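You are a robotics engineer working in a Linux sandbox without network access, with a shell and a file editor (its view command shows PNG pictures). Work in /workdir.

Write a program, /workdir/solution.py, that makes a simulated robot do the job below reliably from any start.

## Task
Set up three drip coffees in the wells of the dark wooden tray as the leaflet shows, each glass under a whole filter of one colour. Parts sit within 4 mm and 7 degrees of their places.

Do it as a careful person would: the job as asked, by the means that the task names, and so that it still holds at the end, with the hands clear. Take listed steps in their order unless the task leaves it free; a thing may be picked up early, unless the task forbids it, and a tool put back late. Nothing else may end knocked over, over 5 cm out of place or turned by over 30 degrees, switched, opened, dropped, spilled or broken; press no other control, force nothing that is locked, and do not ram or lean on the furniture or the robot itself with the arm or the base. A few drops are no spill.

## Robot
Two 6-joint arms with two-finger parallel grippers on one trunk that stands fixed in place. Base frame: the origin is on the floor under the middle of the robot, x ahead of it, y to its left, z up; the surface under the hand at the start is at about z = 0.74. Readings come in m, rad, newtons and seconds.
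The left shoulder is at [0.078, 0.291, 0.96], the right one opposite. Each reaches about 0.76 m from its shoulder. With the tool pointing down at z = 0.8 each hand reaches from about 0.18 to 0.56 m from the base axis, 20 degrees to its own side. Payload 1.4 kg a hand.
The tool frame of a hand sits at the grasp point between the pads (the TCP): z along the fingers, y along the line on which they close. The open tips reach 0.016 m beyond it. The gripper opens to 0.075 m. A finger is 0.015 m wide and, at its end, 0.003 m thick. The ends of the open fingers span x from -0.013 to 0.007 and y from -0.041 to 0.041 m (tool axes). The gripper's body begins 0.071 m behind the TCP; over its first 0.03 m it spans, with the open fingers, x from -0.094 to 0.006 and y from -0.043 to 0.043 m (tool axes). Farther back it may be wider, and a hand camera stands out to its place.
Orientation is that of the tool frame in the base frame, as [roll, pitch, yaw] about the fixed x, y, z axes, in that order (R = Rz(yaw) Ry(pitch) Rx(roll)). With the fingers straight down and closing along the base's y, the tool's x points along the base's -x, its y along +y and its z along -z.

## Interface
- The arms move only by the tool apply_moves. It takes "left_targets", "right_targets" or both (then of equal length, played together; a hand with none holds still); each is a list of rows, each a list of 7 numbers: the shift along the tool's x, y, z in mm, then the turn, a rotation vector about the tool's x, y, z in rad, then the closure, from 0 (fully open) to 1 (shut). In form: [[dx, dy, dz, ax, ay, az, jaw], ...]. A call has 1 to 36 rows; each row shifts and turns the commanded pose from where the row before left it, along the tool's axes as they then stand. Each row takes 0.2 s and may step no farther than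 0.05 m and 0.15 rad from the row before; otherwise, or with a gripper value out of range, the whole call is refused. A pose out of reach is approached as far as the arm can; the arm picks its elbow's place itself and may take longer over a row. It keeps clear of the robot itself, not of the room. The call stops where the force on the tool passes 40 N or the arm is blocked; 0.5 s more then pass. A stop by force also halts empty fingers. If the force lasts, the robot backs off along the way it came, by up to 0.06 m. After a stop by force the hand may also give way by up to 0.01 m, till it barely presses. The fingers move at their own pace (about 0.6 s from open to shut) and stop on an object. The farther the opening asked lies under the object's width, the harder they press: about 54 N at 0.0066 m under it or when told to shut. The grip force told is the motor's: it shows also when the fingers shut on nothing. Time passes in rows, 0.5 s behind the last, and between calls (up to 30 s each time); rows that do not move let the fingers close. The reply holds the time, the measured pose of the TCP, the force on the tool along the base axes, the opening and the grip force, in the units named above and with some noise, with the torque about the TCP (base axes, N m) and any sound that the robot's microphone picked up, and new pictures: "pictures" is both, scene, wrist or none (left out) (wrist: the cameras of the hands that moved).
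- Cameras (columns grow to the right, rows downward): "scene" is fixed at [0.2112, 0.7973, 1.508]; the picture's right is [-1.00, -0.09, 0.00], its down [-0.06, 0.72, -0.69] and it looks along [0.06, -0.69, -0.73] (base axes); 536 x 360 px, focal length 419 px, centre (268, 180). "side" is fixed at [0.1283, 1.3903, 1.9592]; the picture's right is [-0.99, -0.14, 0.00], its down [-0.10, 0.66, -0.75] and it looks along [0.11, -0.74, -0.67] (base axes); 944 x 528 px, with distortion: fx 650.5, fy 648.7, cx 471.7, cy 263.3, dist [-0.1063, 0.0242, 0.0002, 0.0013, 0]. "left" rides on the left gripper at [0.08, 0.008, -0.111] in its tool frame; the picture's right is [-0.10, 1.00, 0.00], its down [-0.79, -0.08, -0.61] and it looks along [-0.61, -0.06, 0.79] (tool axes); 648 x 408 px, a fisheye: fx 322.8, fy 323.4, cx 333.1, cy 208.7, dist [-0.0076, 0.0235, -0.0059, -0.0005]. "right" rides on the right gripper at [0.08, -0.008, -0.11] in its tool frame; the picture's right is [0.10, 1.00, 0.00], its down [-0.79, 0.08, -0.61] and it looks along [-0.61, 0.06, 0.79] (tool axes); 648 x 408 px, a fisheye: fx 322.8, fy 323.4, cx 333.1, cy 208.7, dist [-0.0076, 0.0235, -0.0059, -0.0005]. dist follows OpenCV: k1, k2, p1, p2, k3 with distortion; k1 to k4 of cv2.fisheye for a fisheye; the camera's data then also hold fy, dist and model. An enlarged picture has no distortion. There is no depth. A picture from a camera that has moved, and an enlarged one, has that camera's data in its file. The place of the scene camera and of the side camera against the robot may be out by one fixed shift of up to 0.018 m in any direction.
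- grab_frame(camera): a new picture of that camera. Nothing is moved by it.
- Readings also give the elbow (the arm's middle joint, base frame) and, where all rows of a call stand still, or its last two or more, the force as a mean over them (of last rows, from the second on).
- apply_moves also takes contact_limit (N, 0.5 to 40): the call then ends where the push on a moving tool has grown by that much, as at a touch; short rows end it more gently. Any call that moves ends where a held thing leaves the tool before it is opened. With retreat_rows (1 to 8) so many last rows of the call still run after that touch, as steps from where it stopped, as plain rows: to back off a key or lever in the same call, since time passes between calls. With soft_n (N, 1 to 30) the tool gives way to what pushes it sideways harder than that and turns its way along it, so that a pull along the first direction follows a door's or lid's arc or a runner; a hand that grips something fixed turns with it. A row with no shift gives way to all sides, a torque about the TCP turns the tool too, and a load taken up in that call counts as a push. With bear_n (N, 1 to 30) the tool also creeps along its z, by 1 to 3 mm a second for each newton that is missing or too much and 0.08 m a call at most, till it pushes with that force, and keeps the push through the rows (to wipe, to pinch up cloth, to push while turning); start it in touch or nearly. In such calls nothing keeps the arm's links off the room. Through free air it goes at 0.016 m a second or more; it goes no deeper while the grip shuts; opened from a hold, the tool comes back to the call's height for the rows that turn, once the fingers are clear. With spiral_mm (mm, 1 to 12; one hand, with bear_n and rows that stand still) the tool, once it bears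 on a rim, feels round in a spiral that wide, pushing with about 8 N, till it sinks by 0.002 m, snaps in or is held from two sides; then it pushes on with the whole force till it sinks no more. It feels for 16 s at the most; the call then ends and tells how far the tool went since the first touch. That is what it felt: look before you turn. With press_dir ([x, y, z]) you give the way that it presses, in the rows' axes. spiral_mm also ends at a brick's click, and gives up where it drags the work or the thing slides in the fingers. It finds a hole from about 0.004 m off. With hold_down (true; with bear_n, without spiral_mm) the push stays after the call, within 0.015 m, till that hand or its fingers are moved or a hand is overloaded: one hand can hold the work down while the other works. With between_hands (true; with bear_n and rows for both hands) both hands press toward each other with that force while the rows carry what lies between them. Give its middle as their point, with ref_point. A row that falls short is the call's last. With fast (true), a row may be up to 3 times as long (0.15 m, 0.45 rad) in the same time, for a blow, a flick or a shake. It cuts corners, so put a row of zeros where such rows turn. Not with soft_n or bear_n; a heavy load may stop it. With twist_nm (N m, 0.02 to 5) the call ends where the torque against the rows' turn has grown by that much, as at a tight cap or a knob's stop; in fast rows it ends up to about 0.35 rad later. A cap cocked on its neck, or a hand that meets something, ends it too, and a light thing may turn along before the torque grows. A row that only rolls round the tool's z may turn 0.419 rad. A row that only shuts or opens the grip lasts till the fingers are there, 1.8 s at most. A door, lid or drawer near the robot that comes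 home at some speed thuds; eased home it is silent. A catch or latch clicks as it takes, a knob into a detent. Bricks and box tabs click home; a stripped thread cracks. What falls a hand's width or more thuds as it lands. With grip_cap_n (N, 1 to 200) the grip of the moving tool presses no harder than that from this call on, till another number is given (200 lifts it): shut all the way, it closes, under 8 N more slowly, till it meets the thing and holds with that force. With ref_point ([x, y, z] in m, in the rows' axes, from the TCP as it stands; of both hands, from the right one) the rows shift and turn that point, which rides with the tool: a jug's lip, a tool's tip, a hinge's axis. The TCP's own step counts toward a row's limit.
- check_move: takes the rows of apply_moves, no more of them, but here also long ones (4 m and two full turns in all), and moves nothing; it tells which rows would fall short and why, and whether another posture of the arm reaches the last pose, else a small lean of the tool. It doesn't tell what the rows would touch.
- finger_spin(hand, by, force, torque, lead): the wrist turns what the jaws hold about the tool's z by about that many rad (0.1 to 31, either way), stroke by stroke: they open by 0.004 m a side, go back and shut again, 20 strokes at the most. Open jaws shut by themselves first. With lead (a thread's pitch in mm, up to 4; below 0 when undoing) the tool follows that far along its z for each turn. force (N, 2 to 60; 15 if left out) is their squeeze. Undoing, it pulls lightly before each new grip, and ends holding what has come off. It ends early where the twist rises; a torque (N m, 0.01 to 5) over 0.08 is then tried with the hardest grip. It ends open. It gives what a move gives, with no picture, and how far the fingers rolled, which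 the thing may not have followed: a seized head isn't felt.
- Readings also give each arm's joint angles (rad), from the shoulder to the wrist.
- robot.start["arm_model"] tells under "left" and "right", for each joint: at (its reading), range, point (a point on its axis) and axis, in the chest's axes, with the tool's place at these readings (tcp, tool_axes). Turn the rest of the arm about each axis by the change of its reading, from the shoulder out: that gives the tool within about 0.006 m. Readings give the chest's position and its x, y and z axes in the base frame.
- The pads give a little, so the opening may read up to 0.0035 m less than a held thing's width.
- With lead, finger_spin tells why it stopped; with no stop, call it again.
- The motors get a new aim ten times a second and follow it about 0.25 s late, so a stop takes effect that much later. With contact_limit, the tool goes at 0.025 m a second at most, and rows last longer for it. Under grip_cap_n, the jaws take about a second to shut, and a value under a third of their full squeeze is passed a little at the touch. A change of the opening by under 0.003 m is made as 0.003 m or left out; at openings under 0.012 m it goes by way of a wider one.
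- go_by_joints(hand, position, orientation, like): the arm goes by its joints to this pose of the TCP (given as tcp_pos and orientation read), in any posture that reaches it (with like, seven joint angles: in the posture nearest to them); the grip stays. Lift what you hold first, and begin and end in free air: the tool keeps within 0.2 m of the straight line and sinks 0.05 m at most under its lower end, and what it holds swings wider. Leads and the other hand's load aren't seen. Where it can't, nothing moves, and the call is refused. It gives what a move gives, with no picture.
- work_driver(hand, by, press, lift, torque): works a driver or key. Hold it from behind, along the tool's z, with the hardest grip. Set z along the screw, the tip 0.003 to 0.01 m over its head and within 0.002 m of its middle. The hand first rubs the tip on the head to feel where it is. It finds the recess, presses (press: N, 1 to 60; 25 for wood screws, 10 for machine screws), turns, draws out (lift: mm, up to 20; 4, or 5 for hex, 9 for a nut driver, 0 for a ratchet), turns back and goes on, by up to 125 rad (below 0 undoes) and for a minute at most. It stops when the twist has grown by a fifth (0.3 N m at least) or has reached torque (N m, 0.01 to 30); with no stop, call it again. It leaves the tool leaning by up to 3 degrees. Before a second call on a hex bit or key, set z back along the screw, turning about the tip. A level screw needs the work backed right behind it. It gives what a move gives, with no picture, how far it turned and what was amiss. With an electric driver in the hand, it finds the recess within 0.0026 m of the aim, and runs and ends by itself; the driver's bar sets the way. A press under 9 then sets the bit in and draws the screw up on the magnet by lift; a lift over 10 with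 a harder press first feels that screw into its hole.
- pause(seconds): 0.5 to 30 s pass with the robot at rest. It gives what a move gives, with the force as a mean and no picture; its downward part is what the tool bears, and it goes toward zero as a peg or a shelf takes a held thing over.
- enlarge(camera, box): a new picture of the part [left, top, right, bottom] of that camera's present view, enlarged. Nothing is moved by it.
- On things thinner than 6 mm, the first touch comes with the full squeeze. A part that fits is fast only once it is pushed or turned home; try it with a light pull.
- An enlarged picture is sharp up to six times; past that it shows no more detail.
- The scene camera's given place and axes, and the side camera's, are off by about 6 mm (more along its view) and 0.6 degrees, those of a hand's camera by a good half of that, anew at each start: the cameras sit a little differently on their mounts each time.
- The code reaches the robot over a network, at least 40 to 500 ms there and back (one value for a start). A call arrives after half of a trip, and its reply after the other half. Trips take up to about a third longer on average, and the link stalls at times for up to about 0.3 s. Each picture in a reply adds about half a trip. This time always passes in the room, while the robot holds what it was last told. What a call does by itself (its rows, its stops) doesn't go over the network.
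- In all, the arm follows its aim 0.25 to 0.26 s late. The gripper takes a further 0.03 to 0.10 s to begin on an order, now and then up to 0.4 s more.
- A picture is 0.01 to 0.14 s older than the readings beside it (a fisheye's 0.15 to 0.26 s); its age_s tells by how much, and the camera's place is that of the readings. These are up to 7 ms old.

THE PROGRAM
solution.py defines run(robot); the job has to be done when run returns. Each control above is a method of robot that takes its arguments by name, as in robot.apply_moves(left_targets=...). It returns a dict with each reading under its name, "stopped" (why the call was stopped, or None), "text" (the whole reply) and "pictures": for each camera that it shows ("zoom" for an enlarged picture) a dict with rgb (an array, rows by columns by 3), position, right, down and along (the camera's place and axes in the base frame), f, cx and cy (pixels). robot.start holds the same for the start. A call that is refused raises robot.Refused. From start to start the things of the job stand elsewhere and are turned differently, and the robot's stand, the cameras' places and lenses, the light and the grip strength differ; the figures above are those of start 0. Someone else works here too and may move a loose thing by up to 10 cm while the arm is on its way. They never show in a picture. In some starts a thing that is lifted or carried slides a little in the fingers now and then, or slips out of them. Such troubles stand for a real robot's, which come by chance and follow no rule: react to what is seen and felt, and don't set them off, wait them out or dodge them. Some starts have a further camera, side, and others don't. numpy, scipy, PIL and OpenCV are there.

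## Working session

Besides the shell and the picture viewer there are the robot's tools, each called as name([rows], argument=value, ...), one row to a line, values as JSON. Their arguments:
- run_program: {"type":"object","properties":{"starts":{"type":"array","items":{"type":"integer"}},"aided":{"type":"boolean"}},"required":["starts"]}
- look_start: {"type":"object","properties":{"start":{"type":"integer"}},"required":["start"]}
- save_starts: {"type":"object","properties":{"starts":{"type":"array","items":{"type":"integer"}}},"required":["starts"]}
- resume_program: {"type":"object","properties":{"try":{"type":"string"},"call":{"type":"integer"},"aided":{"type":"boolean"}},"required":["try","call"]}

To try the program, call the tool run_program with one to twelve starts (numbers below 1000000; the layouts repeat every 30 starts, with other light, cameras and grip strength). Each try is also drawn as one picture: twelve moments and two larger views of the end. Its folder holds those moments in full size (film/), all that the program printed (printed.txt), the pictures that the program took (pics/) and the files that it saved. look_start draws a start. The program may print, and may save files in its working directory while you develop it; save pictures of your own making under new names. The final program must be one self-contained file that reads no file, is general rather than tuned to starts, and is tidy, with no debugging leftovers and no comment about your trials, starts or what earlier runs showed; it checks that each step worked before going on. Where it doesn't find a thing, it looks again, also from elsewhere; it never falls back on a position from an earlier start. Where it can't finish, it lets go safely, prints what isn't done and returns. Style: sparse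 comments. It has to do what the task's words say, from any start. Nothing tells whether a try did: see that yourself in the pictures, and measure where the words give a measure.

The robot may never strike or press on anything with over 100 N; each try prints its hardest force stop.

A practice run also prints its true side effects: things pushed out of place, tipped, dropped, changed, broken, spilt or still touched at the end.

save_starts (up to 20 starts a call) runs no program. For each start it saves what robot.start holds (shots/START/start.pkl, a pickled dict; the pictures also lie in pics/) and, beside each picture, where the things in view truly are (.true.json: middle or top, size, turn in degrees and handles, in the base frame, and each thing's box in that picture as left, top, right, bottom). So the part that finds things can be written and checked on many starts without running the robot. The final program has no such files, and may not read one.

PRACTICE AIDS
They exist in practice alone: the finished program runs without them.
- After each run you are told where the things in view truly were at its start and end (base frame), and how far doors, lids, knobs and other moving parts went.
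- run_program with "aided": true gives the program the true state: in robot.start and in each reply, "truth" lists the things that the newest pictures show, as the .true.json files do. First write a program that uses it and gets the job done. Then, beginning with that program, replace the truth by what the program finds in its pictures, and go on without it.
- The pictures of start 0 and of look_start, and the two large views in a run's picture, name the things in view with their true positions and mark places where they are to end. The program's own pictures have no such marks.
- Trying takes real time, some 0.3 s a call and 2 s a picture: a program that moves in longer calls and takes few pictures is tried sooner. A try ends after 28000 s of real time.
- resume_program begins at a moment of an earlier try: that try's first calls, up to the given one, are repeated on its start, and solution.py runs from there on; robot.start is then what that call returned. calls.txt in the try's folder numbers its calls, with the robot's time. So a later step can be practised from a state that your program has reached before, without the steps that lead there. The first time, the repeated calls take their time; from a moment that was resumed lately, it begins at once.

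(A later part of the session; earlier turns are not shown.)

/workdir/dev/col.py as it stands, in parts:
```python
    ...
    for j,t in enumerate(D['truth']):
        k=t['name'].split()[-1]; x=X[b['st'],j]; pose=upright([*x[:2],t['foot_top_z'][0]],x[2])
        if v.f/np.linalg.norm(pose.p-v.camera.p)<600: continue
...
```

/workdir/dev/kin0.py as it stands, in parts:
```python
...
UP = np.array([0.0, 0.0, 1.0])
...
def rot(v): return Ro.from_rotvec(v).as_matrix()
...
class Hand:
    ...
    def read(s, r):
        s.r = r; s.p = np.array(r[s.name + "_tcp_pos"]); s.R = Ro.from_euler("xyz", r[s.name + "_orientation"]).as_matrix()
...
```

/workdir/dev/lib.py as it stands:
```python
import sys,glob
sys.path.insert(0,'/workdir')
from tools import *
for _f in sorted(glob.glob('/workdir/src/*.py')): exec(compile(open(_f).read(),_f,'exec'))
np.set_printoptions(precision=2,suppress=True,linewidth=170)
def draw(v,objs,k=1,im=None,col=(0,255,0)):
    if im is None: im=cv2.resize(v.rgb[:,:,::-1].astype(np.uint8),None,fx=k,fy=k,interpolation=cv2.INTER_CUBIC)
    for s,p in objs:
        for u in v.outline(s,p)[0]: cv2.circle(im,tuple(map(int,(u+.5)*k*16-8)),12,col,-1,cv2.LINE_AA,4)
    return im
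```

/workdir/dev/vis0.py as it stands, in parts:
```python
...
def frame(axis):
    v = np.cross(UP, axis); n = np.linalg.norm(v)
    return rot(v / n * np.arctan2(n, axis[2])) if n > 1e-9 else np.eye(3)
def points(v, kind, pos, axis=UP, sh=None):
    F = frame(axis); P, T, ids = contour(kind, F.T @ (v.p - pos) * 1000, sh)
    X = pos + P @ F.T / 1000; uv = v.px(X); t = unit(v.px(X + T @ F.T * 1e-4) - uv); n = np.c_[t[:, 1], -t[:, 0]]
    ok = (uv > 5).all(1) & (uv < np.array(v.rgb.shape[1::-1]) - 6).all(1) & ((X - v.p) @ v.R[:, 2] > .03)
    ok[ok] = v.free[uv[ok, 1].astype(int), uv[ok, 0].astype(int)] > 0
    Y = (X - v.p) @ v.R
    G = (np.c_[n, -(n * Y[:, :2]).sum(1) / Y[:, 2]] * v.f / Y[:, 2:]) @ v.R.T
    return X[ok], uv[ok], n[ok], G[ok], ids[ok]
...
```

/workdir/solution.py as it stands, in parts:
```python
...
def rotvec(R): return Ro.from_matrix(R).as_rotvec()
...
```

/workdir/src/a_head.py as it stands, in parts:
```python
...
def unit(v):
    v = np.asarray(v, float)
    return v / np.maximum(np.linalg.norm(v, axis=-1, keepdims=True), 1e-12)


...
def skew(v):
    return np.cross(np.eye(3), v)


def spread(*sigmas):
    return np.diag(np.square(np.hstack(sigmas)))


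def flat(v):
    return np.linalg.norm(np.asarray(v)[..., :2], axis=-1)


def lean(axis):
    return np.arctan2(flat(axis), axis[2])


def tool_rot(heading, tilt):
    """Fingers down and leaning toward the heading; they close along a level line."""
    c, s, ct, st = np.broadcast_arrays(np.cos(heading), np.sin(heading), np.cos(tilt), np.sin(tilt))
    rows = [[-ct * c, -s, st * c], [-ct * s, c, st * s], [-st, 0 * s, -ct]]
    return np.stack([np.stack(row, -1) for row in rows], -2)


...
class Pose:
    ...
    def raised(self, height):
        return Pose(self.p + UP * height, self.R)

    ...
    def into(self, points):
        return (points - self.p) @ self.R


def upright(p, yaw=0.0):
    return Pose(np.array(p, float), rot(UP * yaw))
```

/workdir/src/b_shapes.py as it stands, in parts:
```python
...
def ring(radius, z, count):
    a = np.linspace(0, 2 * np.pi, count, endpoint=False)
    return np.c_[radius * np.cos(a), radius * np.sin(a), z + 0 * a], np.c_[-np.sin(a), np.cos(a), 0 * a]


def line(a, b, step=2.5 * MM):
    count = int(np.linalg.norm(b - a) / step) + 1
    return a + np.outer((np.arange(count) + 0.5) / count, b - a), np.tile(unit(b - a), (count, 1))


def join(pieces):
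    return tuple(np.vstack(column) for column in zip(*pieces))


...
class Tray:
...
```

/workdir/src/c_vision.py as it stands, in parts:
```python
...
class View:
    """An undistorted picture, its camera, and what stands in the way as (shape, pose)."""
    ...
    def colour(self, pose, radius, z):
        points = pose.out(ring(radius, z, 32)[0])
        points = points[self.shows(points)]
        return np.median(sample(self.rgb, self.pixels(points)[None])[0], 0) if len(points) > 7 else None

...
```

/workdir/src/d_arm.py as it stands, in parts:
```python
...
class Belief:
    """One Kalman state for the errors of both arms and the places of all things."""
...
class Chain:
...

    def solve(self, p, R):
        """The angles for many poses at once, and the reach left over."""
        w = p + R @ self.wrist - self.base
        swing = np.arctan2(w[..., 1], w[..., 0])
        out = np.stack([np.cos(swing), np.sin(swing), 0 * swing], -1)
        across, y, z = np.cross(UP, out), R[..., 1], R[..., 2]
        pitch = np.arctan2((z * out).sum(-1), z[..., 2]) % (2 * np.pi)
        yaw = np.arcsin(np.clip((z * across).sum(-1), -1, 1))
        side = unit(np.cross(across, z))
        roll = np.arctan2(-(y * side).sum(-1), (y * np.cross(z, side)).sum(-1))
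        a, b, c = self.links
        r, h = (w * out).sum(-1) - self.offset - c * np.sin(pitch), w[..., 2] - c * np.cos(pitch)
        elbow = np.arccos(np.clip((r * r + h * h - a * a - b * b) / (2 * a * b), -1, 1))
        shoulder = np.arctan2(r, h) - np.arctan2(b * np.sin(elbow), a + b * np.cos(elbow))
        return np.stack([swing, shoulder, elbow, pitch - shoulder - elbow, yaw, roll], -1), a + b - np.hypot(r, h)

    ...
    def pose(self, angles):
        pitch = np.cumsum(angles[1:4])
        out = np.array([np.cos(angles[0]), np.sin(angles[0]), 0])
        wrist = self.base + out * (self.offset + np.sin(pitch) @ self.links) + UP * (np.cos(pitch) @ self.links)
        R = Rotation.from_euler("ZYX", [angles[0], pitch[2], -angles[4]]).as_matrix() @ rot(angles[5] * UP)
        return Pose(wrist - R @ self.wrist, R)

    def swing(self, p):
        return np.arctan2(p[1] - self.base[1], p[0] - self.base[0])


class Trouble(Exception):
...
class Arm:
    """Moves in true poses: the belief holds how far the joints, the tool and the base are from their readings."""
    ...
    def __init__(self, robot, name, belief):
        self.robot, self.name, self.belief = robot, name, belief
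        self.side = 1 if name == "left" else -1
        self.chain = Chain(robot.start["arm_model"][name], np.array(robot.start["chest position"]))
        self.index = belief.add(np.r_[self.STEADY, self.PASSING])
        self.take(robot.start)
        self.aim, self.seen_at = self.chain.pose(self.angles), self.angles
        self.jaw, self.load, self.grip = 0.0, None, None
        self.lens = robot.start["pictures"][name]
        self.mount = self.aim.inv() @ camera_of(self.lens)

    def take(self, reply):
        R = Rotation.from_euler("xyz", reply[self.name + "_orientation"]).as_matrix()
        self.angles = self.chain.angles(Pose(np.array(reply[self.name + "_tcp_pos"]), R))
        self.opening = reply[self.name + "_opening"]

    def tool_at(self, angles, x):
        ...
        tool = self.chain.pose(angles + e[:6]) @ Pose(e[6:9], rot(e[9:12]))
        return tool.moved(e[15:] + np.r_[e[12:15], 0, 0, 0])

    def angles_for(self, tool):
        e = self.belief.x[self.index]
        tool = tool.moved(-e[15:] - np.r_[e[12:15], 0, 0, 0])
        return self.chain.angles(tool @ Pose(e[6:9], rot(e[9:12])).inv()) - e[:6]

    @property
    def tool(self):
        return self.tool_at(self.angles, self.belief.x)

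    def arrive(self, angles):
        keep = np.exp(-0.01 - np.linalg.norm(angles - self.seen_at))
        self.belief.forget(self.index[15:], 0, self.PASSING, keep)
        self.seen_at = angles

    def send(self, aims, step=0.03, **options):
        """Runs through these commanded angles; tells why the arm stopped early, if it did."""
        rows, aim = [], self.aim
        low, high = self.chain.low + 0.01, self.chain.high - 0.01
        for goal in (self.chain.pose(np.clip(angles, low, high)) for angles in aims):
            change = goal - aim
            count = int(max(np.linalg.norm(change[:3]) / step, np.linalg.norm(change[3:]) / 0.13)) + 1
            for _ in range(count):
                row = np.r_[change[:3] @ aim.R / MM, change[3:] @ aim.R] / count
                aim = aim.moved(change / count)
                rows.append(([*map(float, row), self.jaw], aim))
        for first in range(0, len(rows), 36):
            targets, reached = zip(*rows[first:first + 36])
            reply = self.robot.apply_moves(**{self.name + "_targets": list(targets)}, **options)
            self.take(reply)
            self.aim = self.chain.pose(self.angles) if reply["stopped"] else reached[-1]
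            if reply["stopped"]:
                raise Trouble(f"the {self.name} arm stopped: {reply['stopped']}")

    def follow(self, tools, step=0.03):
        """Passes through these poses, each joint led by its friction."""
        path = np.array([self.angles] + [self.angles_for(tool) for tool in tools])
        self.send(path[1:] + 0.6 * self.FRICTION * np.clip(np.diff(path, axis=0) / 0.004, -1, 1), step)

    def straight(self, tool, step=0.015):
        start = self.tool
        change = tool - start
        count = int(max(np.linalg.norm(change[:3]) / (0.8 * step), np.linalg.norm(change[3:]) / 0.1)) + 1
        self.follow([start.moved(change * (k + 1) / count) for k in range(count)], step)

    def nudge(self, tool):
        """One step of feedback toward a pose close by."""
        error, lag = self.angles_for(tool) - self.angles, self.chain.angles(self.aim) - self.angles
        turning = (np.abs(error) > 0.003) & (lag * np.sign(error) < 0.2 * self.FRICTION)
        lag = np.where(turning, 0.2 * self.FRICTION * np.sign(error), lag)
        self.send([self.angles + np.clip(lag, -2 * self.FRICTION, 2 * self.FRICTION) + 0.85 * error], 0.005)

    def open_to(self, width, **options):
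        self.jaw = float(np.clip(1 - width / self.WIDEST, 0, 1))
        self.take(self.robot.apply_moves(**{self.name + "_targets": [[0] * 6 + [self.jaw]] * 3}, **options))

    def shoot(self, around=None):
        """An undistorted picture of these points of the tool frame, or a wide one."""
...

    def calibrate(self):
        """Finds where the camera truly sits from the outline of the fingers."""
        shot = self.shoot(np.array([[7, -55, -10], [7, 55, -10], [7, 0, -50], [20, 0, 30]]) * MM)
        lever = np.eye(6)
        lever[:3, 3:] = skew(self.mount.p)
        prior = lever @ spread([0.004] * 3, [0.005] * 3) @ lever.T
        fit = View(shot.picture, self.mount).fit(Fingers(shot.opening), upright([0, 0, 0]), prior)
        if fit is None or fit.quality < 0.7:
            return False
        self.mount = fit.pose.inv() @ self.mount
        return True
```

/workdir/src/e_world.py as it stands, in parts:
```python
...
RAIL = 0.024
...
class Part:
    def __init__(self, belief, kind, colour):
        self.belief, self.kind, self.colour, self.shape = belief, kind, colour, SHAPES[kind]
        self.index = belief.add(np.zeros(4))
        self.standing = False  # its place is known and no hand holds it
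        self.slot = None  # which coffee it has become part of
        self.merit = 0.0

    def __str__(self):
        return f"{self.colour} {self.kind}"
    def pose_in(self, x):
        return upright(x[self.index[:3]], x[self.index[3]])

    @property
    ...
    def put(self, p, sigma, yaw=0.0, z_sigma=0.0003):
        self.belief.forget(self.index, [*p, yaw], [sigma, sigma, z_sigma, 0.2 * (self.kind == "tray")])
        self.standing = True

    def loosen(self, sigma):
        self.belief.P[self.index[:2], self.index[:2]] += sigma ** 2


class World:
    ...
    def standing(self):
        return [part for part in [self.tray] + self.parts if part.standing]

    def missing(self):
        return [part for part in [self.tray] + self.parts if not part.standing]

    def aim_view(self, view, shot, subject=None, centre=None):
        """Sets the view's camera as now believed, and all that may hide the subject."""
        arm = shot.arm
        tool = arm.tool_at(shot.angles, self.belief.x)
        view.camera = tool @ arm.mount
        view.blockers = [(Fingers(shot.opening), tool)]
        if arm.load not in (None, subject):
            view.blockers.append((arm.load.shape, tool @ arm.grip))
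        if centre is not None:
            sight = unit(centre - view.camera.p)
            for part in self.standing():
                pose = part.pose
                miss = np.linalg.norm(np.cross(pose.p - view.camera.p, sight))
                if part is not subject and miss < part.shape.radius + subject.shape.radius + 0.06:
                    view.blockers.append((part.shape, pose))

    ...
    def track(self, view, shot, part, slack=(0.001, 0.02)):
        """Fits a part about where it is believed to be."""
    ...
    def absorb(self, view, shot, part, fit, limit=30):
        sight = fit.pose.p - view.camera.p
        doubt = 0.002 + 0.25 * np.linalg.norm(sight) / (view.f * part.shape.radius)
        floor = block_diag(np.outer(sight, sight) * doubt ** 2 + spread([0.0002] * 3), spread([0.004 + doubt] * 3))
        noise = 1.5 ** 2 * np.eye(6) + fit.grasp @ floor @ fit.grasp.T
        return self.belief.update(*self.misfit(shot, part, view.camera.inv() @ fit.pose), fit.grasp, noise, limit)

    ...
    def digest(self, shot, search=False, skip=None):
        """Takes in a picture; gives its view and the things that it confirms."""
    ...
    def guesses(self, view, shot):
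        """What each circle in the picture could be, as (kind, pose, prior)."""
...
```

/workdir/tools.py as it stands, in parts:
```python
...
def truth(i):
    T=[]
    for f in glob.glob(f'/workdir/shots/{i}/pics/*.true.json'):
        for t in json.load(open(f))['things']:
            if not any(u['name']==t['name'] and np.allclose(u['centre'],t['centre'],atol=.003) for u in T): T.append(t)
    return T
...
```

```bash
cd /workdir && python3 - <<'EOF'
s=open('src/d_arm.py').read()
a=s.index('    def angles_for'); b=s.index('    @property\n    def tool(')
s=s[:a]+'''    def solve(self, p, R):
        e = self.belief.x[self.index]
        R = rot(-e[18:]) @ R @ rot(-e[9:12])
        angles, spare = self.chain.solve(p - e[12:15] - e[15:18] - R @ e[6:9], R)
        return angles - e[:6], spare

    def angles_for(self, tool):
        return self.solve(tool.p, tool.R)[0]

'''+s[b:]
s=s.replace('''    def open_to(''','''    def anchor(self):
        """Makes the commanded pose known again, in free air."""
        aim = self.chain.pose(self.angles)
        try:
            self.take(self.robot.go_by_joints(hand=self.name, position=aim.p.tolist(), like=self.joints,
                                              orientation=Rotation.from_matrix(aim.R).as_euler("xyz").tolist()))
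            self.aim, self.adrift = aim, False
        except self.robot.Refused:
            pass

    def open_to(''')
s=s.replace('''        self.opening = reply[self.name + "_opening"]
''','''        self.opening, self.joints = reply[self.name + "_opening"], list(reply[self.name + "_joint angles"])
''')
s=s.replace('''        self.jaw, self.load, self.grip = 0.0, None, None
''','''        self.jaw, self.load, self.grip = 0.0, None, None
        self.adrift, self.parked = True, False
''')
s=s.replace('''            self.aim = self.chain.pose(self.angles) if reply["stopped"] else reached[-1]
            if reply["stopped"]:
''','''            self.aim, self.parked = reached[-1], False
            if reply["stopped"]:
                self.aim, self.adrift = self.chain.pose(self.angles), True
''')
open('src/d_arm.py','w').write(s)
s=open('src/e_world.py').read()
s=s.replace('''        self.merit = 0.0

''','''        self.merit = 0.0  # how clearly it has been seen there
        self.slant = np.eye(3)

''',1)
s=s.replace('''        return upright(x[self.index[:3]], x[self.index[3]])
''','''        return Pose(x[self.index[:3]], self.slant @ rot(UP * x[self.index[3]]))
''')
s=s.replace('''        self.standing = True

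''','''        self.standing, self.slant = True, np.eye(3)

''')
open('src/e_world.py','w').write(s)
EOF
cat > src/f_plan.py <<'EOF'


# ---------------------------------------------------------------- where a hand fits

@dataclass
class Handling:
    """Heights are over the part's own foot."""
    opening: float  # to go over it
    width: float  # as read while it is held
    tips: float  # height of the fingertips
    touch: float  # where the pads bear, over the fingertips
    seat: float  # over the foot of what it rests on
    depth: float  # how far it sinks into that


HANDLING = {kind: Handling(*np.array(sizes) * MM) for kind, sizes in {
    "glass": (75, 59, 57, 14, 12, 6),
    "plate": (75, 62, 10.5, 3.5, 72, 6),
    "chamber": (75, 56.5, 36, 13, 7.6, 8),
    "press": (36, 11, 21, 7, 22, 34),
    "lid": (38, 14, 15, 7, 49.8, 6)}.items()}
TILTS = np.array([0.1, 0.2, 0.3, 0.4, 0.5, 0.6, 0.7, 0.8, 0.9, 1.0])
TURNS = np.linspace(-1.4, 1.4, 15)
HOVER = 0.035


def grasp_at(kind, p, heading, tilt):
    """The tool's place and axes that put the part's axis through the middle of the pads."""
    handling, R = HANDLING[kind], tool_rot(heading, tilt)
    end, h = 10.6 * MM, handling.touch
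    far = np.minimum(h / np.tan(tilt), end * np.cos(tilt) + (h - end * np.sin(tilt)) * np.tan(0.72 - tilt))
    middle = (far - h * np.tan(tilt)) / 2
    corner = p + UP * handling.tips - np.cross(R[..., 1], UP) * np.asarray(middle)[..., None]
    return corner - R @ (np.array([6.5, 0, 16]) * MM), R


def hand_points(opening):
    """Points on the fingers, and on the rest of the hand, in the tool frame."""
    gap = opening / 2 / MM
    fingers = [(x, side * y, z) for z, thick in ((16, 3), (2, 5.5), (-12, 8), (-30, 16)) for side in (1, -1)
               for x in (7, 0.45 * z - 6, 0.9 * z - 19) for y in (gap, gap + thick)]
    rest = [(x, side * y, -52) for x in (7, -25, -60, -94) for y in (gap, gap + 24) for side in (1, -1)]
    rest += [(x, y, z) for x in (7, -44, -94) for y in (-45, 0, 45) for z in (-71, -101)]
    rest += [(x, y, z) for x, z in ((40, -125), (72, -125), (86, -142), (102, -129), (89, -111)) for y in (-20, 0, 20)]
    rest += [(x, y, z) for x in (-9, -130) for y in (-32, 0, 32) for z in (-136, -170, -205, -240)]
    return np.array(fingers) * MM, np.array(rest) * MM


def clearance(points, posts):
    """The least distance of each set of points from the posts (x, y, radius, top) and the robot's stand."""
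    aside = np.hypot(points[..., :1] - posts[:, 0], points[..., 1:2] - posts[:, 1]) - posts[:, 2]
    above = points[..., 2:] - posts[:, 3]
    apart = np.where((aside > 0) & (above > 0), np.hypot(aside, above), np.maximum(aside, above))
    stand = np.max([points[..., 0] - 0.155, np.abs(points[..., 1]) - 0.39, points[..., 2] - 0.9], axis=0)
    return np.minimum(apart.min(-1, initial=1.0), stand).min(-1)


def post(kind, p):
    return [*p[:2], SHAPES[kind].radius, p[2] + SHAPES[kind].height]


def site_costs(arm, kind, p, opening, posts, backed):
    """How awkward it is to hold a part at p, for each tilt and turn; and the headings of the turns."""
    headings = arm.chain.swing(p) + TURNS
    tcp, R = grasp_at(kind, p, headings[None], TILTS[:, None])
    cost = 0.4 * TURNS ** 2 + 0 * tcp[..., 0]
    for rise, least in ((0.0, 0.002), (HOVER + HANDLING[kind].depth * (p[2] > TABLE + 0.05), 0.0)):
        angles, spare = arm.solve(tcp + UP * rise, R)
        free = (angles > arm.chain.low + 0.06).all(-1) & (angles < arm.chain.high - 0.06).all(-1)
        cost += np.where(free & (spare > least), np.maximum(1 - spare / 0.02, 0) ** 2, np.inf)
    ok = np.isfinite(cost)
    fingers, rest = (tcp[ok][:, None] + points @ R[ok].transpose(0, 2, 1) for points in hand_points(opening))
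    beside = posts[(flat(posts - np.r_[p, 0]) > 0.015) & (posts[:, 3] > p[2] + 0.006)]
    room = np.min([clearance(fingers, beside), clearance(rest, posts), rest[..., 2].min(-1) - TABLE], axis=0)
    if backed:  # the leaflet may rise just behind it
        behind = p[0] + SHAPES[kind].radius + 0.025 + 0.25 * (rest[..., 2] - TABLE)
        room = np.minimum(room, (behind - rest[..., 0]).min(-1))
    cost[ok] += np.where(room > 0.003, 4 * np.maximum(1 - room / 0.022, 0) ** 2, np.inf)
    return cost, headings


@dataclass
class Move:
    cost: float
    part: Part = None
    arm: Arm = None
    tilt: float = 0.0
    pick: float = 0.0  # headings
    place: float = 0.0
    slot: int = None  # the coffee that it goes to, or else
    spot: np.ndarray = None  # a place on the table


class Planner:
    FAIR = 4.0

    def __init__(self, world, arms):
        self.world, self.arms = world, arms
        self.stacks = [[], [], []]
        footprints = [part.pose.out(ring(0.012, 0, 8)[0]) for part in world.standing()]
        self.ground = ConvexHull(np.vstack(footprints)[:, :2]).equations
        plates = np.array([part.pose.p for part in world.standing() if part.pose.p[2] > TABLE + RAIL - 0.002])
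        along = unit(plates[plates[:, 0].argmax()] - plates[plates[:, 0].argmin()]) if len(plates) else None
        self.rail = [[*(p + along * step)[:2], 0.024, TABLE + RAIL]
                     for p in plates for step in np.linspace(-0.06, 0.06, 5)]

    def seat(self, slot, kind):
        """Where the foot of this part of a coffee belongs."""
        level = KINDS.index(kind)
        below = level - 1 - (kind == "lid")
        if level == 0:
            base = self.world.tray.pose.out(np.array([(1 - slot) * Tray.pitch, 0, 0]))
        elif below < len(self.stacks[slot]):
            base = self.stacks[slot][below].pose.p
        else:
            base = self.seat(slot, KINDS[below])
        return base + UP * HANDLING[kind].seat

    def posts(self, without=None, built=0, loose=True):
        """All that stands about; `built` adds so many layers of the coffees ahead of time."""
        tray = self.world.tray.pose
        posts = [[*tray.out(np.array([x, y, 0]))[:2], 0.036, TABLE + Tray.height]
                 for x in np.linspace(-0.155, 0.155, 7) for y in (-0.028, 0.028)] + self.rail
        posts += [post(kind, self.seat(slot, kind)) for slot in range(3) for kind in KINDS[:built]]
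        posts += [post(part.kind, part.pose.p) for part in self.world.parts if part.standing and part is not without
                  and (part.slot is not None or loose and KINDS.index(part.kind) >= built - 1)]
        return np.array(posts)

    def costs(self, arm, kind, p, posts, picking):
        """The least cost for each tilt, and the heading that has it."""
        handling = HANDLING[kind]
        backed = p[0] > self.world.tray.pose.p[0] + 0.08 and p[2] < TABLE + 0.01
        opening = handling.opening if picking else min(handling.width + 0.012, Arm.WIDEST)
        cost, headings = site_costs(arm, kind, p, opening, posts, backed)
        fine = not picking and p[2] > TABLE + 0.005
        bias = (TILTS - 0.3) ** 2 * (12 if fine else 3)
        return cost.min(1) + np.where(fine & (TILTS > 0.75), np.inf, bias), headings[cost.argmin(1)]

    def between(self, part, start, end, posts, **goal):
        best = Move(np.inf)
        for arm in self.arms:
            if max(flat(start - arm.chain.base), flat(end - arm.chain.base)) < 0.76:
                pick, picks = self.costs(arm, part.kind, start, posts, True)
                place, places = self.costs(arm, part.kind, end, posts, False)
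                k = np.argmin(pick + place)
                if pick[k] + place[k] < best.cost:
                    best = Move(pick[k] + place[k], part, arm, TILTS[k], picks[k], places[k], **goal)
        return best

    def direct(self, part, slot):
        return self.between(part, part.pose.p, self.seat(slot, part.kind), self.posts(part), slot=slot)

    def aside(self, part, slot):
        """A move to a free spot of the table from where the part can reach its coffee when its turn comes."""
        now, later = self.posts(part), self.posts(part, KINDS.index(part.kind) + 1)
        start, seat, tray = part.pose.p, self.seat(slot, part.kind), self.world.tray.pose.p
        spots = np.array([(x, y, TABLE) for x in np.arange(0.24, tray[0] + 0.08, 0.015)
                          for y in np.arange(-0.55, 0.55, 0.015)])
        spots = spots[(spots[:, :2] @ self.ground[:, :2].T + self.ground[:, 2] < 0).all(1)]
        room = clearance(spots[:, None] - UP, np.vstack([now, post(part.kind, start)])) - part.shape.radius
        cramped = 4 * np.maximum(1 - room / 0.04, 0) ** 2
        order = np.argsort(cramped + flat(spots - start) + 2 * flat(spots - seat))
        best, tried = Move(np.inf), []
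        for k in order[room[order] > 0.012]:
            if len(tried) < 40 and all(flat(spots[k] - other) > 0.035 for other in tried):
                tried.append(spots[k])
                move = self.between(part, start, spots[k], now, spot=spots[k])
                move.cost += cramped[k]
                if move.cost < best.cost:
                    move.cost += self.between(part, spots[k], seat, later).cost
                    best = min(best, move, key=lambda move: move.cost)
        return best

    def slots_for(self, part):
        if part.kind != "glass":
            return [COLOURS.index(part.colour)]
        return [slot for slot in range(3) if not self.stacks[slot]]

    def pick_cost(self, part, posts):
        return min(self.costs(arm, part.kind, part.pose.p, posts, True)[0].min() for arm in self.arms)

    def choose(self, tasks):
        """The next move for these (part, slot) pairs; it first saves any part that would be walled in."""
        move = min((self.direct(*task) for task in tasks), key=lambda move: move.cost)
        if move.cost > self.FAIR:
            relay = min((self.aside(*task) for task in tasks), key=lambda move: move.cost)
            if relay.cost + 1.5 < move.cost:
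                return relay
        if move.part is None:
            return move
        fixed = self.posts(loose=False)
        after = np.vstack([fixed, post(move.part.kind, self.seat(move.slot, move.part.kind))])
        for part in self.world.parts:
            if part.standing and part.slot is None and part is not move.part:
                cost = self.pick_cost(part, after)
                if cost > self.FAIR and cost > self.pick_cost(part, fixed) + 1.5:
                    rescue = self.aside(part, self.slots_for(part)[0])
                    if rescue.cost < cost + 2:
                        return rescue
        return move
EOF
cat > dev/t_plan.py <<'EOF'
from lib import *
import time
class Rob: pass
def sim(st,verbose=False):
    r=Rob(); r.start=start(st); b=Belief(); arms=[Arm(r,n,b) for n in('left','right')]; W=World(b)
    for t in truth(st):
        k=t['name'].split(); p=[p for p in W.missing() if p.kind==k[-1] and (k[0]=='coffee' or p.colour==k[0])][0]
        p.put([*t['centre'][:2],t['foot_top_z'][0]],.001,np.radians(t['yaw'])%np.pi)
    if W.missing(): print(st,'missing in truth',*W.missing())
    P=Planner(W,arms); out=[]; t=time.time()
    for kind in KINDS:
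        for it in range(9):
            tasks=[(p,s) for p in W.parts if p.kind==kind and p.slot is None and p.standing for s in P.slots_for(p)]
            if not tasks: break
            m=P.choose(tasks)
            if m.part is None:
                out.append('FAIL('+','.join(str(p) for p,_ in tasks)+')')
                for p,s in tasks:
                    if p.slot is None and len(P.stacks[s])==KINDS.index(kind): p.put(P.seat(s,kind),.001); p.slot=s; P.stacks[s].append(p)
                break
            tag='%s%s:%s%.1f/%.1f'%(m.part.colour[0],m.part.kind[:2],m.arm.name[0].upper(),m.tilt,m.cost)
            if m.slot is None: m.part.put(m.spot,.001); out.append('['+tag+']')
            else:
                m.part.put(P.seat(m.slot,kind),.001); m.part.slot=m.slot; P.stacks[m.slot].append(m.part)
                if verbose or m.cost>2.5: out.append(tag)
    print(st,'%.0fs'%(time.time()-t),*out,flush=True); return arms
for st in (map(int,sys.argv[1:]) if len(sys.argv)>1 else range(30)): arms=sim(st,len(sys.argv)>1)
print(np.degrees([arms[0].chain.low,arms[0].chain.high]))
EOF
time python3 dev/t_plan.py
```

```text
0 10s [rpr:L0.9/3.1]
1 5s
2 5s
3 8s [rpr:R0.9/4.6] [bpl:L0.3/0.0] bpr:R0.7/3.3 FAIL(gold lid)
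4 8s cgl:L0.7/3.5 [bpl:L0.3/0.2] [rch:R0.8/3.3]
5 11s [rch:L1.0/4.9] [rli:R0.3/0.0] [gli:R0.3/0.2]
6 4s bpl:L0.7/2.6
7 4s
8 4s
9 11s [rch:R0.4/0.2] [rli:R0.3/0.2]
10 9s [cgl:L0.3/0.0] [bpl:L0.3/0.0]
11 4s
12 5s
13 8s [gch:L1.0/5.7]
14 4s
15 5s [rch:R0.8/1.5]
16 8s [gch:L0.9/3.6]
17 9s gli:R0.7/2.6 [rli:R0.3/0.0]
18 9s bpl:L0.7/2.6 rch:R0.7/3.0 [rli:R0.3/1.5]
19 11s [cgl:L0.1/0.8] FAIL(blue press)
20 6s rch:R0.7/3.3 [bch:R0.8/1.5] rli:L0.7/3.7
21 5s
22 6s rch:R0.7/3.2 [bch:R0.8/2.1]
23 11s [cgl:L0.8/1.9] [rch:L1.0/5.3] [gpl:L0.8/2.1] bch:R0.7/4.3 [rli:R0.3/0.0]
24 14s [bpr:R0.9/4.4] [rch:R0.6/0.9] [rpr:L0.8/2.1] [rli:R0.3/0.0]
25 4s
26 5s
27 5s
28 10s [rch:R0.5/0.4] bli:R0.7/2.8 [rli:R0.3/0.2]
29 8s [gch:L0.9/3.5] rch:R0.7/2.9
[[-173.    -87.99  -11.78  -74.23  -87.99 -118.  ]
 [ 148.    118.01  161.22  101.77   88.01  118.  ]]
real	3m38.370s
user	2m50.301s
sys	0m48.055s
```

```bash
cd /workdir && cat > src/g_job.py <<'EOF'


# ---------------------------------------------------------------- the job

SURVEY = [(0.9, 0.36, 0.1), (0.35, 0.26, -0.25), (0.0, 0.36, 0.1), (0.25, 0.45, 0.45), (-0.45, 0.45, 0.45),
          (-0.9, 0.37, 0.1), (-0.7, 0.27, -0.25)]  # outward swing, radius and tilt


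def levelled(axis):
    """The least turn that stands this axis upright."""
    return rot(unit(np.cross(axis, UP)) * lean(axis))


class Job:
    def __init__(self, robot):
        self.robot, self.belief = robot, Belief()
        self.arms = [Arm(robot, name, self.belief) for name in ("left", "right")]
        self.world, self.planner = World(self.belief), None

    # -- getting about

    @staticmethod
    def perch(arm, swing, radius, tilt, z=1.0):
        heading = arm.side * swing
        return Pose(np.r_[arm.chain.base[:2] + radius * rot(UP * heading)[:2, 0], z], tool_rot(heading, tilt))

    @staticmethod
    def within_reach(arm, tool):
        out = rot(UP * arm.chain.swing(tool.p))[:, 0]
        tool = Pose(tool.p + out * max(0.15 - flat(tool.p - arm.chain.base), 0), tool.R)
        for _ in range(6):
            tool = Pose(tool.p - out * max(0.002 - arm.solve(tool.p, tool.R)[1], 0), tool.R)
        return tool

    def route(self, arm, start, goal, height):
        """Up, across at this height, and down."""
        turns = [rot(-UP * arm.chain.swing(end.p)) @ end.R for end in (start, goal)]
        turn = rotvec(turns[1] @ turns[0].T)
        path = [start.raised(z - start.p[2]) for z in np.arange(start.p[2] + 0.02, height, 0.02)]
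        count = int(max(flat(goal.p - start.p) / 0.025, np.linalg.norm(turn) / 0.1)) + 1
        for share in np.linspace(0, 1, count + 1):
            p = np.r_[(start.p + share * (goal.p - start.p))[:2], height]
            path.append(Pose(p, rot(UP * arm.chain.swing(p)) @ rot(share * turn) @ turns[0]))
        path += [goal.raised(z - goal.p[2]) for z in np.arange(goal.p[2], height, 0.02)[::-1]]
        return [self.within_reach(arm, tool) for tool in path]

    def travel(self, arm, goal):
        """Goes to a pose in free air, no higher than it takes to clear all things."""
        for other in self.arms:
            if other is not arm:
                self.park(other)
        start = arm.tool
        points = np.vstack(hand_points(arm.opening))
        if arm.load:
            points = np.vstack([points, arm.grip.out(ring(arm.load.shape.radius, 0, 12)[0])])
        posts = self.planner.posts() if self.planner else np.array([[0.4, 0, 1, TABLE + 0.15]])
        lowest = max(start.p[2], goal.p[2])
        for height in lowest + np.arange(0, max(1.03 - lowest, 0.01), 0.015):
            path = self.route(arm, start, goal, height)
            room = clearance(np.array([tool.out(points) for tool in path]), posts)
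            leeway = np.array([min(np.linalg.norm(tool.p - end.p) for end in (start, goal)) for tool in path])
            if (room > np.minimum(0.024, 0.5 * leeway - 0.01)).all():
                break
        arm.follow(path)

    def park(self, arm):
        if not arm.parked:
            arm.parked = True
            others = [other.parked for other in self.arms]
            for other in self.arms:
                other.parked = True
            try:
                self.travel(arm, self.perch(arm, *SURVEY[0]))
            finally:
                for other, parked in zip(self.arms, others):
                    other.parked = parked and other is not arm
            if arm.adrift:
                arm.anchor()
            arm.parked = True

    # -- finding things

    def survey(self):
        shots = []
        for arm in self.arms:
            self.park(arm)
        for arm in self.arms:
            calibrated = False
            for stop in SURVEY:
                self.travel(arm, self.perch(arm, *stop))
                calibrated = calibrated or arm.calibrate()
                shots.append(arm.shoot())
                self.world.digest(shots[-1], search=True)
            if not calibrated:
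                raise Trouble(f"the {arm.name} camera does not make out its fingers")
        self.world.start_over(self.arms)
        for shot in shots:
            self.world.digest(shot, search=True)
        self.hunt(self.world.missing())
        if not self.world.tray.standing:
            raise Trouble("the tray is not to be found")
        self.planner = Planner(self.world, self.arms)

    def vantage(self, arm, spot, turn=0.0):
        reach = flat(spot - arm.chain.base)
        tilt = np.interp(reach, [0.15, 0.4, 0.7], [-0.3, 0.1, 0.5])
        heading = arm.chain.swing(spot) + turn
        back = rot(UP * heading)[:, 0] * (0.02 + 0.3 * tilt)
        return Pose(np.r_[(spot - back)[:2], 0.97], tool_rot(heading, tilt))

    def hunt(self, parts, spot=None):
        """Looks for these things, first about a spot and then all over the table."""
        grid = [np.array([x, y, TABLE]) for x in (0.27, 0.48, 0.68) for y in np.linspace(-0.5, 0.5, 5)]
        looks = [(p, 0.0) for p in grid]
        if spot is not None:
            looks = [(spot, turn) for turn in (0.0, 0.7, -0.7)] + sorted(looks, key=lambda look: flat(look[0] - spot))
        for p, turn in looks:
            if all(part.standing for part in parts):
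                return
            arm = min(self.arms, key=lambda arm: flat(p - arm.chain.base) + 0.05 * arm.parked)
            self.travel(arm, self.vantage(arm, p, turn))
            self.world.digest(arm.shoot(), search=True)

    def close_look(self, arm, part, p, skip=None):
        """Takes in a near picture of what the hand holds and of a part's place."""
        around = [arm.tool.into(p + ring(part.shape.radius + 0.018, z, 12)[0]) for z in (-0.02, part.shape.height)]
        if arm.load:
            around += [arm.grip.out(ring(part.shape.radius + 0.008, z, 12)[0]) for z in (0, part.shape.height)]
        shot = arm.shoot(np.vstack(around))
        if arm.load:
            self.check_grip(shot)
        return (shot, *self.world.digest(shot, skip=skip))

    # -- handling

    def holds(self, arm):
        return abs(arm.opening - HANDLING[arm.load.kind].width) < 0.005

    def check_grip(self, shot):
        """Measures how the part sits in the fingers."""
        arm = shot.arm
        if not self.holds(arm):
            raise Trouble(f"the {arm.load} has left the fingers")
        view = View(shot.picture, None)
        self.world.aim_view(view, shot, arm.load, (arm.tool @ arm.grip).p)
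        about = np.eye(6)
        about[:3, 3:] = -skew(arm.tool.R @ arm.grip.p)
        for shift, turn in ((0.0015, 0.03), (0.005, 0.15), (0.008, 0.3)):
            fit = view.fit(arm.load.shape, arm.tool @ arm.grip, about @ spread([shift] * 3, [turn] * 3) @ about.T)
            if fit and fit.quality > World.GOOD and fit.share > 0.2:
                arm.grip = arm.tool.inv() @ fit.pose
                return True
        return False

    def lower(self, arm, goal, point, height, leeway):
        """Brings a point of the tool frame to this height over its goal, sinking only while it is in line."""
        target, level, stuck = goal.out(point), None, 0
        for _ in range(70):
            tool = arm.tool
            off = tool.out(point) - target
            left = off[2] - height
            in_line = flat(off) < leeway(off[2]) * (1 + 0.1 * stuck)
            if in_line and left < 0.0008:
                return True
            stuck = stuck + 1 if level is not None and off[2] > level - 0.0005 else 0
            if stuck == 0:
                level = off[2]
            if stuck > 12:
                return False
            sink = min(left, 0.0015 + 0.25 * left, 4 * leeway(off[2])) if in_line or left < 0 else 0.0
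            turn = rotvec(goal.R @ tool.R.T)
            R = rot(turn * np.clip(np.linalg.norm(turn) / 0.03, 0.3, 1)) @ tool.R
            arm.nudge(Pose(target + UP * (off[2] - sink) - R @ point, R))
        return False

    def pick(self, move):
        """Takes hold of the part; False if things are not where the plan has them."""
        arm, part, handling = move.arm, move.part, HANDLING[move.part.kind]
        top = part.shape.height - handling.tips

        def goal():
            p = part.pose.out(UP * (handling.tips + handling.touch)) - UP * (handling.tips + handling.touch)
            return Pose(*grasp_at(part.kind, p, move.pick, move.tilt))

        arm.open_to(handling.opening)
        planned = {thing: thing.pose.p for thing in self.world.standing()}
        self.travel(arm, goal().raised(top + HOVER))
        part.loosen(0.002)
        _, confirmed = self.world.digest(arm.shoot(), search=True)
        if any(flat(thing.pose.p - p) > 0.012 for thing, p in planned.items()):
            return False
        for height in (top + 0.015, top * 0.5 + 0.008):
            arm.straight(self.within_reach(arm, goal().raised(height)))
            part.loosen(0.001)
            if part not in self.close_look(arm, part, part.pose.p)[2]:
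                arm.straight(self.within_reach(arm, goal().raised(top + HOVER)))
                self.lose(part)
                return False
        if not self.lower(arm, goal(), np.zeros(3), 0.0, lambda height: 0.001 + 0.1 * max(height, 0)):
            raise Trouble(f"the fingers do not get down to the {part}")
        arm.open_to(0.0, grip_cap_n=20)
        arm.load, arm.grip = part, arm.tool.inv() @ part.pose
        arm.grip.p[1] -= (arm.grip.out(UP * (handling.tips + handling.touch)))[1]
        self.take_out(part)
        if not self.holds(arm):
            raise Trouble(f"the fingers have missed the {part}")
        arm.straight(self.within_reach(arm, arm.tool.raised(0.02 + handling.depth * (part.pose.p[2] > TABLE + 0.05))))
        if not self.check_grip(arm.shoot(arm.grip.out(np.vstack(
                [ring(part.shape.radius + 0.012, z, 12)[0] for z in (0, part.shape.height)])))):
            print(f"The {part} is hard to make out in the fingers.")
        return True

    def take_out(self, part):
        if part.slot is not None:
            self.planner.stacks[part.slot].remove(part)
        part.standing, part.slot = False, None

    def lose(self, part):
        spot = part.pose.p
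        self.take_out(part)
        self.hunt([part], spot)

    def place(self, move):
        arm, part, handling = move.arm, move.part, HANDLING[move.part.kind]
        on_table = move.slot is None
        depth = 0.0 if on_table else handling.depth
        below = [] if on_table else [self.world.tray] + self.planner.stacks[move.slot]

        def seat():
            return move.spot if on_table else self.planner.seat(move.slot, part.kind)

        def goal():
            R = tool_rot(move.place, move.tilt)
            R = levelled(R @ arm.grip.R[:, 2]) @ R
            return Pose(seat() - R @ arm.grip.p, R)

        def leeway(height):
            return 0.003 if on_table else 0.0007 + 0.15 * max(height - depth - 0.002, 0) + 0.0007 * (height < depth - 0.002)

        self.travel(arm, goal().raised(depth + HOVER))
        for thing in below[-2:]:
            thing.loosen(0.001)
        self.close_look(arm, part, seat())
        arm.straight(self.within_reach(arm, goal().raised(depth + 0.018)))
        self.close_look(arm, part, seat())
        self.lower(arm, goal(), arm.grip.p, depth + 0.006, leeway)
        self.close_look(arm, part, seat())
        self.lower(arm, goal(), arm.grip.p, 0.0, leeway)
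        self.let_go(arm, seat())
        shot, view, _ = self.close_look(arm, part, seat(), skip=part)
        fit = self.world.track(view, shot, part, (0.002, 0.08))
        if fit:
            self.world.absorb(view, shot, part, fit)
        if not on_table:
            part.slot = move.slot
            self.planner.stacks[move.slot].append(part)

    def let_go(self, arm, p):
        part, handling = arm.load, HANDLING[arm.load.kind]
        arm.open_to(handling.width + 0.013)
        part.put(p, 0.002)
        arm.load = None
        arm.straight(self.within_reach(arm, arm.tool.raised(part.shape.height - handling.tips + 0.025)), 0.008)

    def build(self):
        for kind in KINDS:
            for _ in range(12):
                tasks = [(part, slot) for part in self.world.parts if part.kind == kind and part.slot is None
                         and part.standing for slot in self.planner.slots_for(part)
                         if len(self.planner.stacks[slot]) == KINDS.index(kind)]
                move = self.planner.choose(tasks) if tasks else None
                if move is None or move.part is None:
                    break
                if self.pick(move):
                    self.place(move)


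def run(robot):
    job = Job(robot)
    try:
        job.survey()
        job.build()
    except Trouble as trouble:
        print("Stopped:", trouble)
    for arm in job.arms:
        job.park(arm)
EOF
python3 - <<'EOF'
s=open('/workdir/src/e_world.py').read()
s=s.replace('''    def aim_view(''','''    def start_over(self, arms):
        """Drops all findings, but keeps the arms' errors as first guesses."""
        self.belief.P[:] = 0
        for arm in arms:
            self.belief.P[arm.index, arm.index] = np.r_[arm.STEADY, arm.PASSING] ** 2
            self.belief.x[arm.index[6:]] = 0
        for part in self.standing():
            part.standing = False

    def aim_view(''')
open('/workdir/src/e_world.py','w').write(s)
EOF
cat > dev/harness.py <<'EOF'


# ---- dev harness (not part of the program)
import pickle, time, traceback
LOG=open('log.txt','w',buffering=1); SHOTS=[]; TR={}; ROWS=[]
np.set_printoptions(precision=1,suppress=True,linewidth=200,floatmode='fixed')
def log(*a): print('%4d %5.0f'%(Spy.n,Spy.t),*a,file=LOG)
class Spy:
    n=0; t=0; truth=[]
    def __init__(s,r): s.r=r; s.start=r.start; s.Refused=r.Refused
    def __getattr__(s,k):
        def f(**a):
            rep=getattr(s.r,k)(**a); Spy.n+=1; Spy.t=rep.get('time_s',0); Spy.last=rep
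            if k=='enlarge': Spy.truth=rep.get('truth',[])
            if rep.get('stopped'): log('STOPPED',rep['stopped'])
            for l in rep['text'].split('\n'):
                if 'sound' in l.lower() or 'hear' in l.lower(): log('SOUND',l)
            return rep
        return f
def true_of(part,p):
    c=[t for t in Spy.truth if t['name'].split()[-1]==part.kind and t['name'].split()[0] in('coffee',part.colour)]
    if not c: return None
    t=min(c,key=lambda t:flat(np.array(t['centre'])-p)); return np.array([*t['centre'][:2],t['foot_top_z'][0]]),t['tilt']
def wrap(cls,name,before=None,after=None):
    f=getattr(cls,name)
    def g(*a,**k):
        n=Spy.n
        if before: before(*a,**k)
        r=f(*a,**k)
        if after: g.calls=Spy.n-n; after(r,g.calls,*a,**k)
        return r
    setattr(cls,name,g)
def a_digest(r,n,W,shot,search=False,skip=None):
    view,conf=r; arm=shot.arm
    SHOTS.append(dict(n=Spy.n,jpg=cv2.imencode('.png',shot.picture['rgb'])[1],pic={k:v for k,v in shot.picture.items() if k!='rgb'},cam=(view.camera.p,view.camera.R),mount=(arm.mount.p,arm.mount.R),op=shot.opening,hand=arm.name,angles=shot.angles,search=search,
        parts=[(p.kind,p.colour,p.pose.p,p.pose.R,p in conf,p.slot) for p in W.standing()],load=arm.load and (arm.load.kind,arm.load.colour,arm.grip.p,arm.grip.R),truth=Spy.truth))
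    log('  look',len(SHOTS)-1,arm.name[0],'f%d'%view.f,' '.join(p.colour[0]+p.kind[:2] for p in conf))
wrap(World,'digest',after=a_digest)
def a_track(r,n,W,view,shot,part,slack=None):
    if slack or np.linalg.norm(part.pose.p-view.camera.p)<.24 and Job.on: log('     fit',part.colour[0]+part.kind[:2],r and 'q%.2f s%.2f d%s lean%.1f'%(r.quality,r.share,(r.pose.p-part.pose.p)*1e3,np.degrees(lean(r.pose.R[:,2]))))
Job.on=False
wrap(World,'track',after=a_track)
def b_pick(J,m): Job.on=True; log('PICK',m.part,m.arm.name,'tilt %.1f cost %.1f'%(m.tilt,m.cost),'slot',m.slot,'spot',m.spot)
wrap(Job,'pick',before=b_pick,after=lambda r,n,J,m:log(' picked',r,'open %.1f'%(m.arm.opening*1e3)))
wrap(Job,'lower',after=lambda r,n,J,arm,goal,point,h,lee:log('  lower',r,n,'off',(arm.tool.out(point)-goal.out(point))*1e3,'turn',np.degrees(rotvec(arm.tool.R@goal.R.T))))
def a_grip(r,n,J,shot):
    arm=shot.arm; w=arm.tool@arm.grip; log('     grip',r,arm.grip.p*1e3,'lean %.1f'%np.degrees(lean(w.R[:,2])),'axis',np.degrees(arm.grip.R[:2,2]))
wrap(Job,'check_grip',after=a_grip)
def a_place(r,n,J,m):
    t=true_of(m.part,m.part.pose.p); s=''
    if t and m.slot is not None:
        st=J.planner.stacks[m.slot]; lv=KINDS.index(m.part.kind)
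        if lv: b=st[lv-1-(lv==4)]; u=true_of(b,b.pose.p); s='true rel %s est rel %s'%(u and (t[0]-u[0])*1e3,(m.part.pose.p-b.pose.p)*1e3)
    log(' placed',m.part,'truth',t and (t[0]*1e3,t[1]),s)
wrap(Job,'place',after=a_place)
wrap(Arm,'calibrate',after=lambda r,n,a:log('calibrate',a.name,r,a.mount.p*1e3))
wrap(Arm,'nudge',after=lambda r,n,a,t:ROWS.append((Spy.n,a.name,a.chain.angles(a.aim),a.angles,a.angles_for(t),a.tool-t,Spy.last[a.name+'_wrist_force'])))
def a_survey(r,n,J):
    for a in J.arms: e=J.belief.x[a.index]; log(a.name,'dq',np.degrees(e[:6]),'tool',e[6:9]*1e3,np.degrees(e[9:12]),'base',e[12:15]*1e3)
    log('missing',*J.world.missing())
wrap(Job,'survey',after=a_survey)
_run=run
def run(robot):
    t=time.time()
    try: _run(Spy(robot))
    except Exception: log(traceback.format_exc()); print('CRASH',traceback.format_exc()[-400:])
    pickle.dump((SHOTS,ROWS),open('shots.pkl','wb')); print('calls',Spy.n,'sim',Spy.t,'real %.0f'%(time.time()-t))
EOF
cat > build.sh <<'EOF'
#!/bin/sh
cd /workdir; cat src/*.py > solution.py
[ "$1" = dev ] && cat dev/harness.py >> solution.py
python3 -c "import ast;ast.parse(open('solution.py').read())" && wc -l solution.py
EOF
chmod +x build.sh; ./build.sh dev
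```

```text
1373 solution.py
```

run_program(starts=[8], aided=true)

```text
start 8: the program ran to its end; ended at 9 s after 6 calls; force stops 0; side effects: none; picture: runs/011_start8/film.png
truly, at the start (base frame, m): coffee tray middle [0.389, 0.073, 0.749], turned -84.0 degrees; coffee glass middle [0.514, 0.327, 0.779], turned 110.0 degrees; red filter plate middle [0.401, 0.439, 0.772], turned -88.0 degrees; red filter chamber middle [0.63, -0.421, 0.768], turned 2.0 degrees; red filter press middle [0.538, 0.163, 0.756], turned -165.0 degrees; red filter lid middle [0.338, -0.374, 0.754], turned 24.0 degrees; coffee glass middle [0.489, 0.572, 0.779], turned -109.0 degrees; gold filter plate middle [0.521, 0.444, 0.772], turned -88.0 degrees; gold filter chamber middle [0.37, -0.21, 0.768], turned -26.0 degrees; gold filter press middle [0.573, -0.198, 0.756], turned -64.0 degrees; gold filter lid middle [0.526, -0.417, 0.754], turned -117.0 degrees; coffee glass middle [0.41, 0.334, 0.779], turned 153.0 degrees; blue filter plate middle [0.281, 0.434, 0.772], turned -88.0 degrees; blue filter chamber middle [0.579, 0.004, 0.768], turned -171.0 degrees; blue filter press middle [0.247, 0.201, 0.756], turned 133.0 degrees; blue filter lid middle [0.579, -0.307, 0.754], turned -123.0 degrees
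truly, at the end (base frame, m): coffee tray middle [0.389, 0.073, 0.749], turned -84.0 degrees; coffee glass middle [0.514, 0.327, 0.779], turned 110.0 degrees; red filter plate middle [0.401, 0.439, 0.772], turned -88.0 degrees; red filter chamber middle [0.63, -0.421, 0.768], turned 2.0 degrees; red filter press middle [0.538, 0.163, 0.756], turned -165.0 degrees; red filter lid middle [0.338, -0.374, 0.754], turned 24.0 degrees; coffee glass middle [0.489, 0.572, 0.779], turned -109.0 degrees; gold filter plate middle [0.521, 0.444, 0.772], turned -88.0 degrees; gold filter chamber middle [0.37, -0.21, 0.768], turned -26.0 degrees; gold filter press middle [0.573, -0.198, 0.756], turned -64.0 degrees; gold filter lid middle [0.526, -0.417, 0.754], turned -117.0 degrees; coffee glass middle [0.41, 0.334, 0.779], turned 153.0 degrees; blue filter plate middle [0.281, 0.434, 0.772], turned -88.0 degrees; blue filter chamber middle [0.579, 0.004, 0.768], turned -171.0 degrees; blue filter press middle [0.247, 0.201, 0.756], turned 133.0 degrees; blue filter lid middle [0.579, -0.307, 0.754], turned -123.0 degrees
CRASH te
    shot = self.shoot(np.array([[7, -55, -10], [7, 55, -10], [7, 0, -50], [20, 0, 30]]) * MM)
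  File "solution.py", line 599, in shoot
    self.take(reply)
    ~~~~~~~~~^^^^^^^
  File "solution.py", line 511, in take
    R = Rotation.from_euler("xyz", reply[self.name + "_orientation"]).as_matrix()
                                   ~~~~~^^^^^^^^^^^^^^^^^^^^^^^^^^^^
KeyError: 'left_orientation'

calls 6 sim 0 real 4
```

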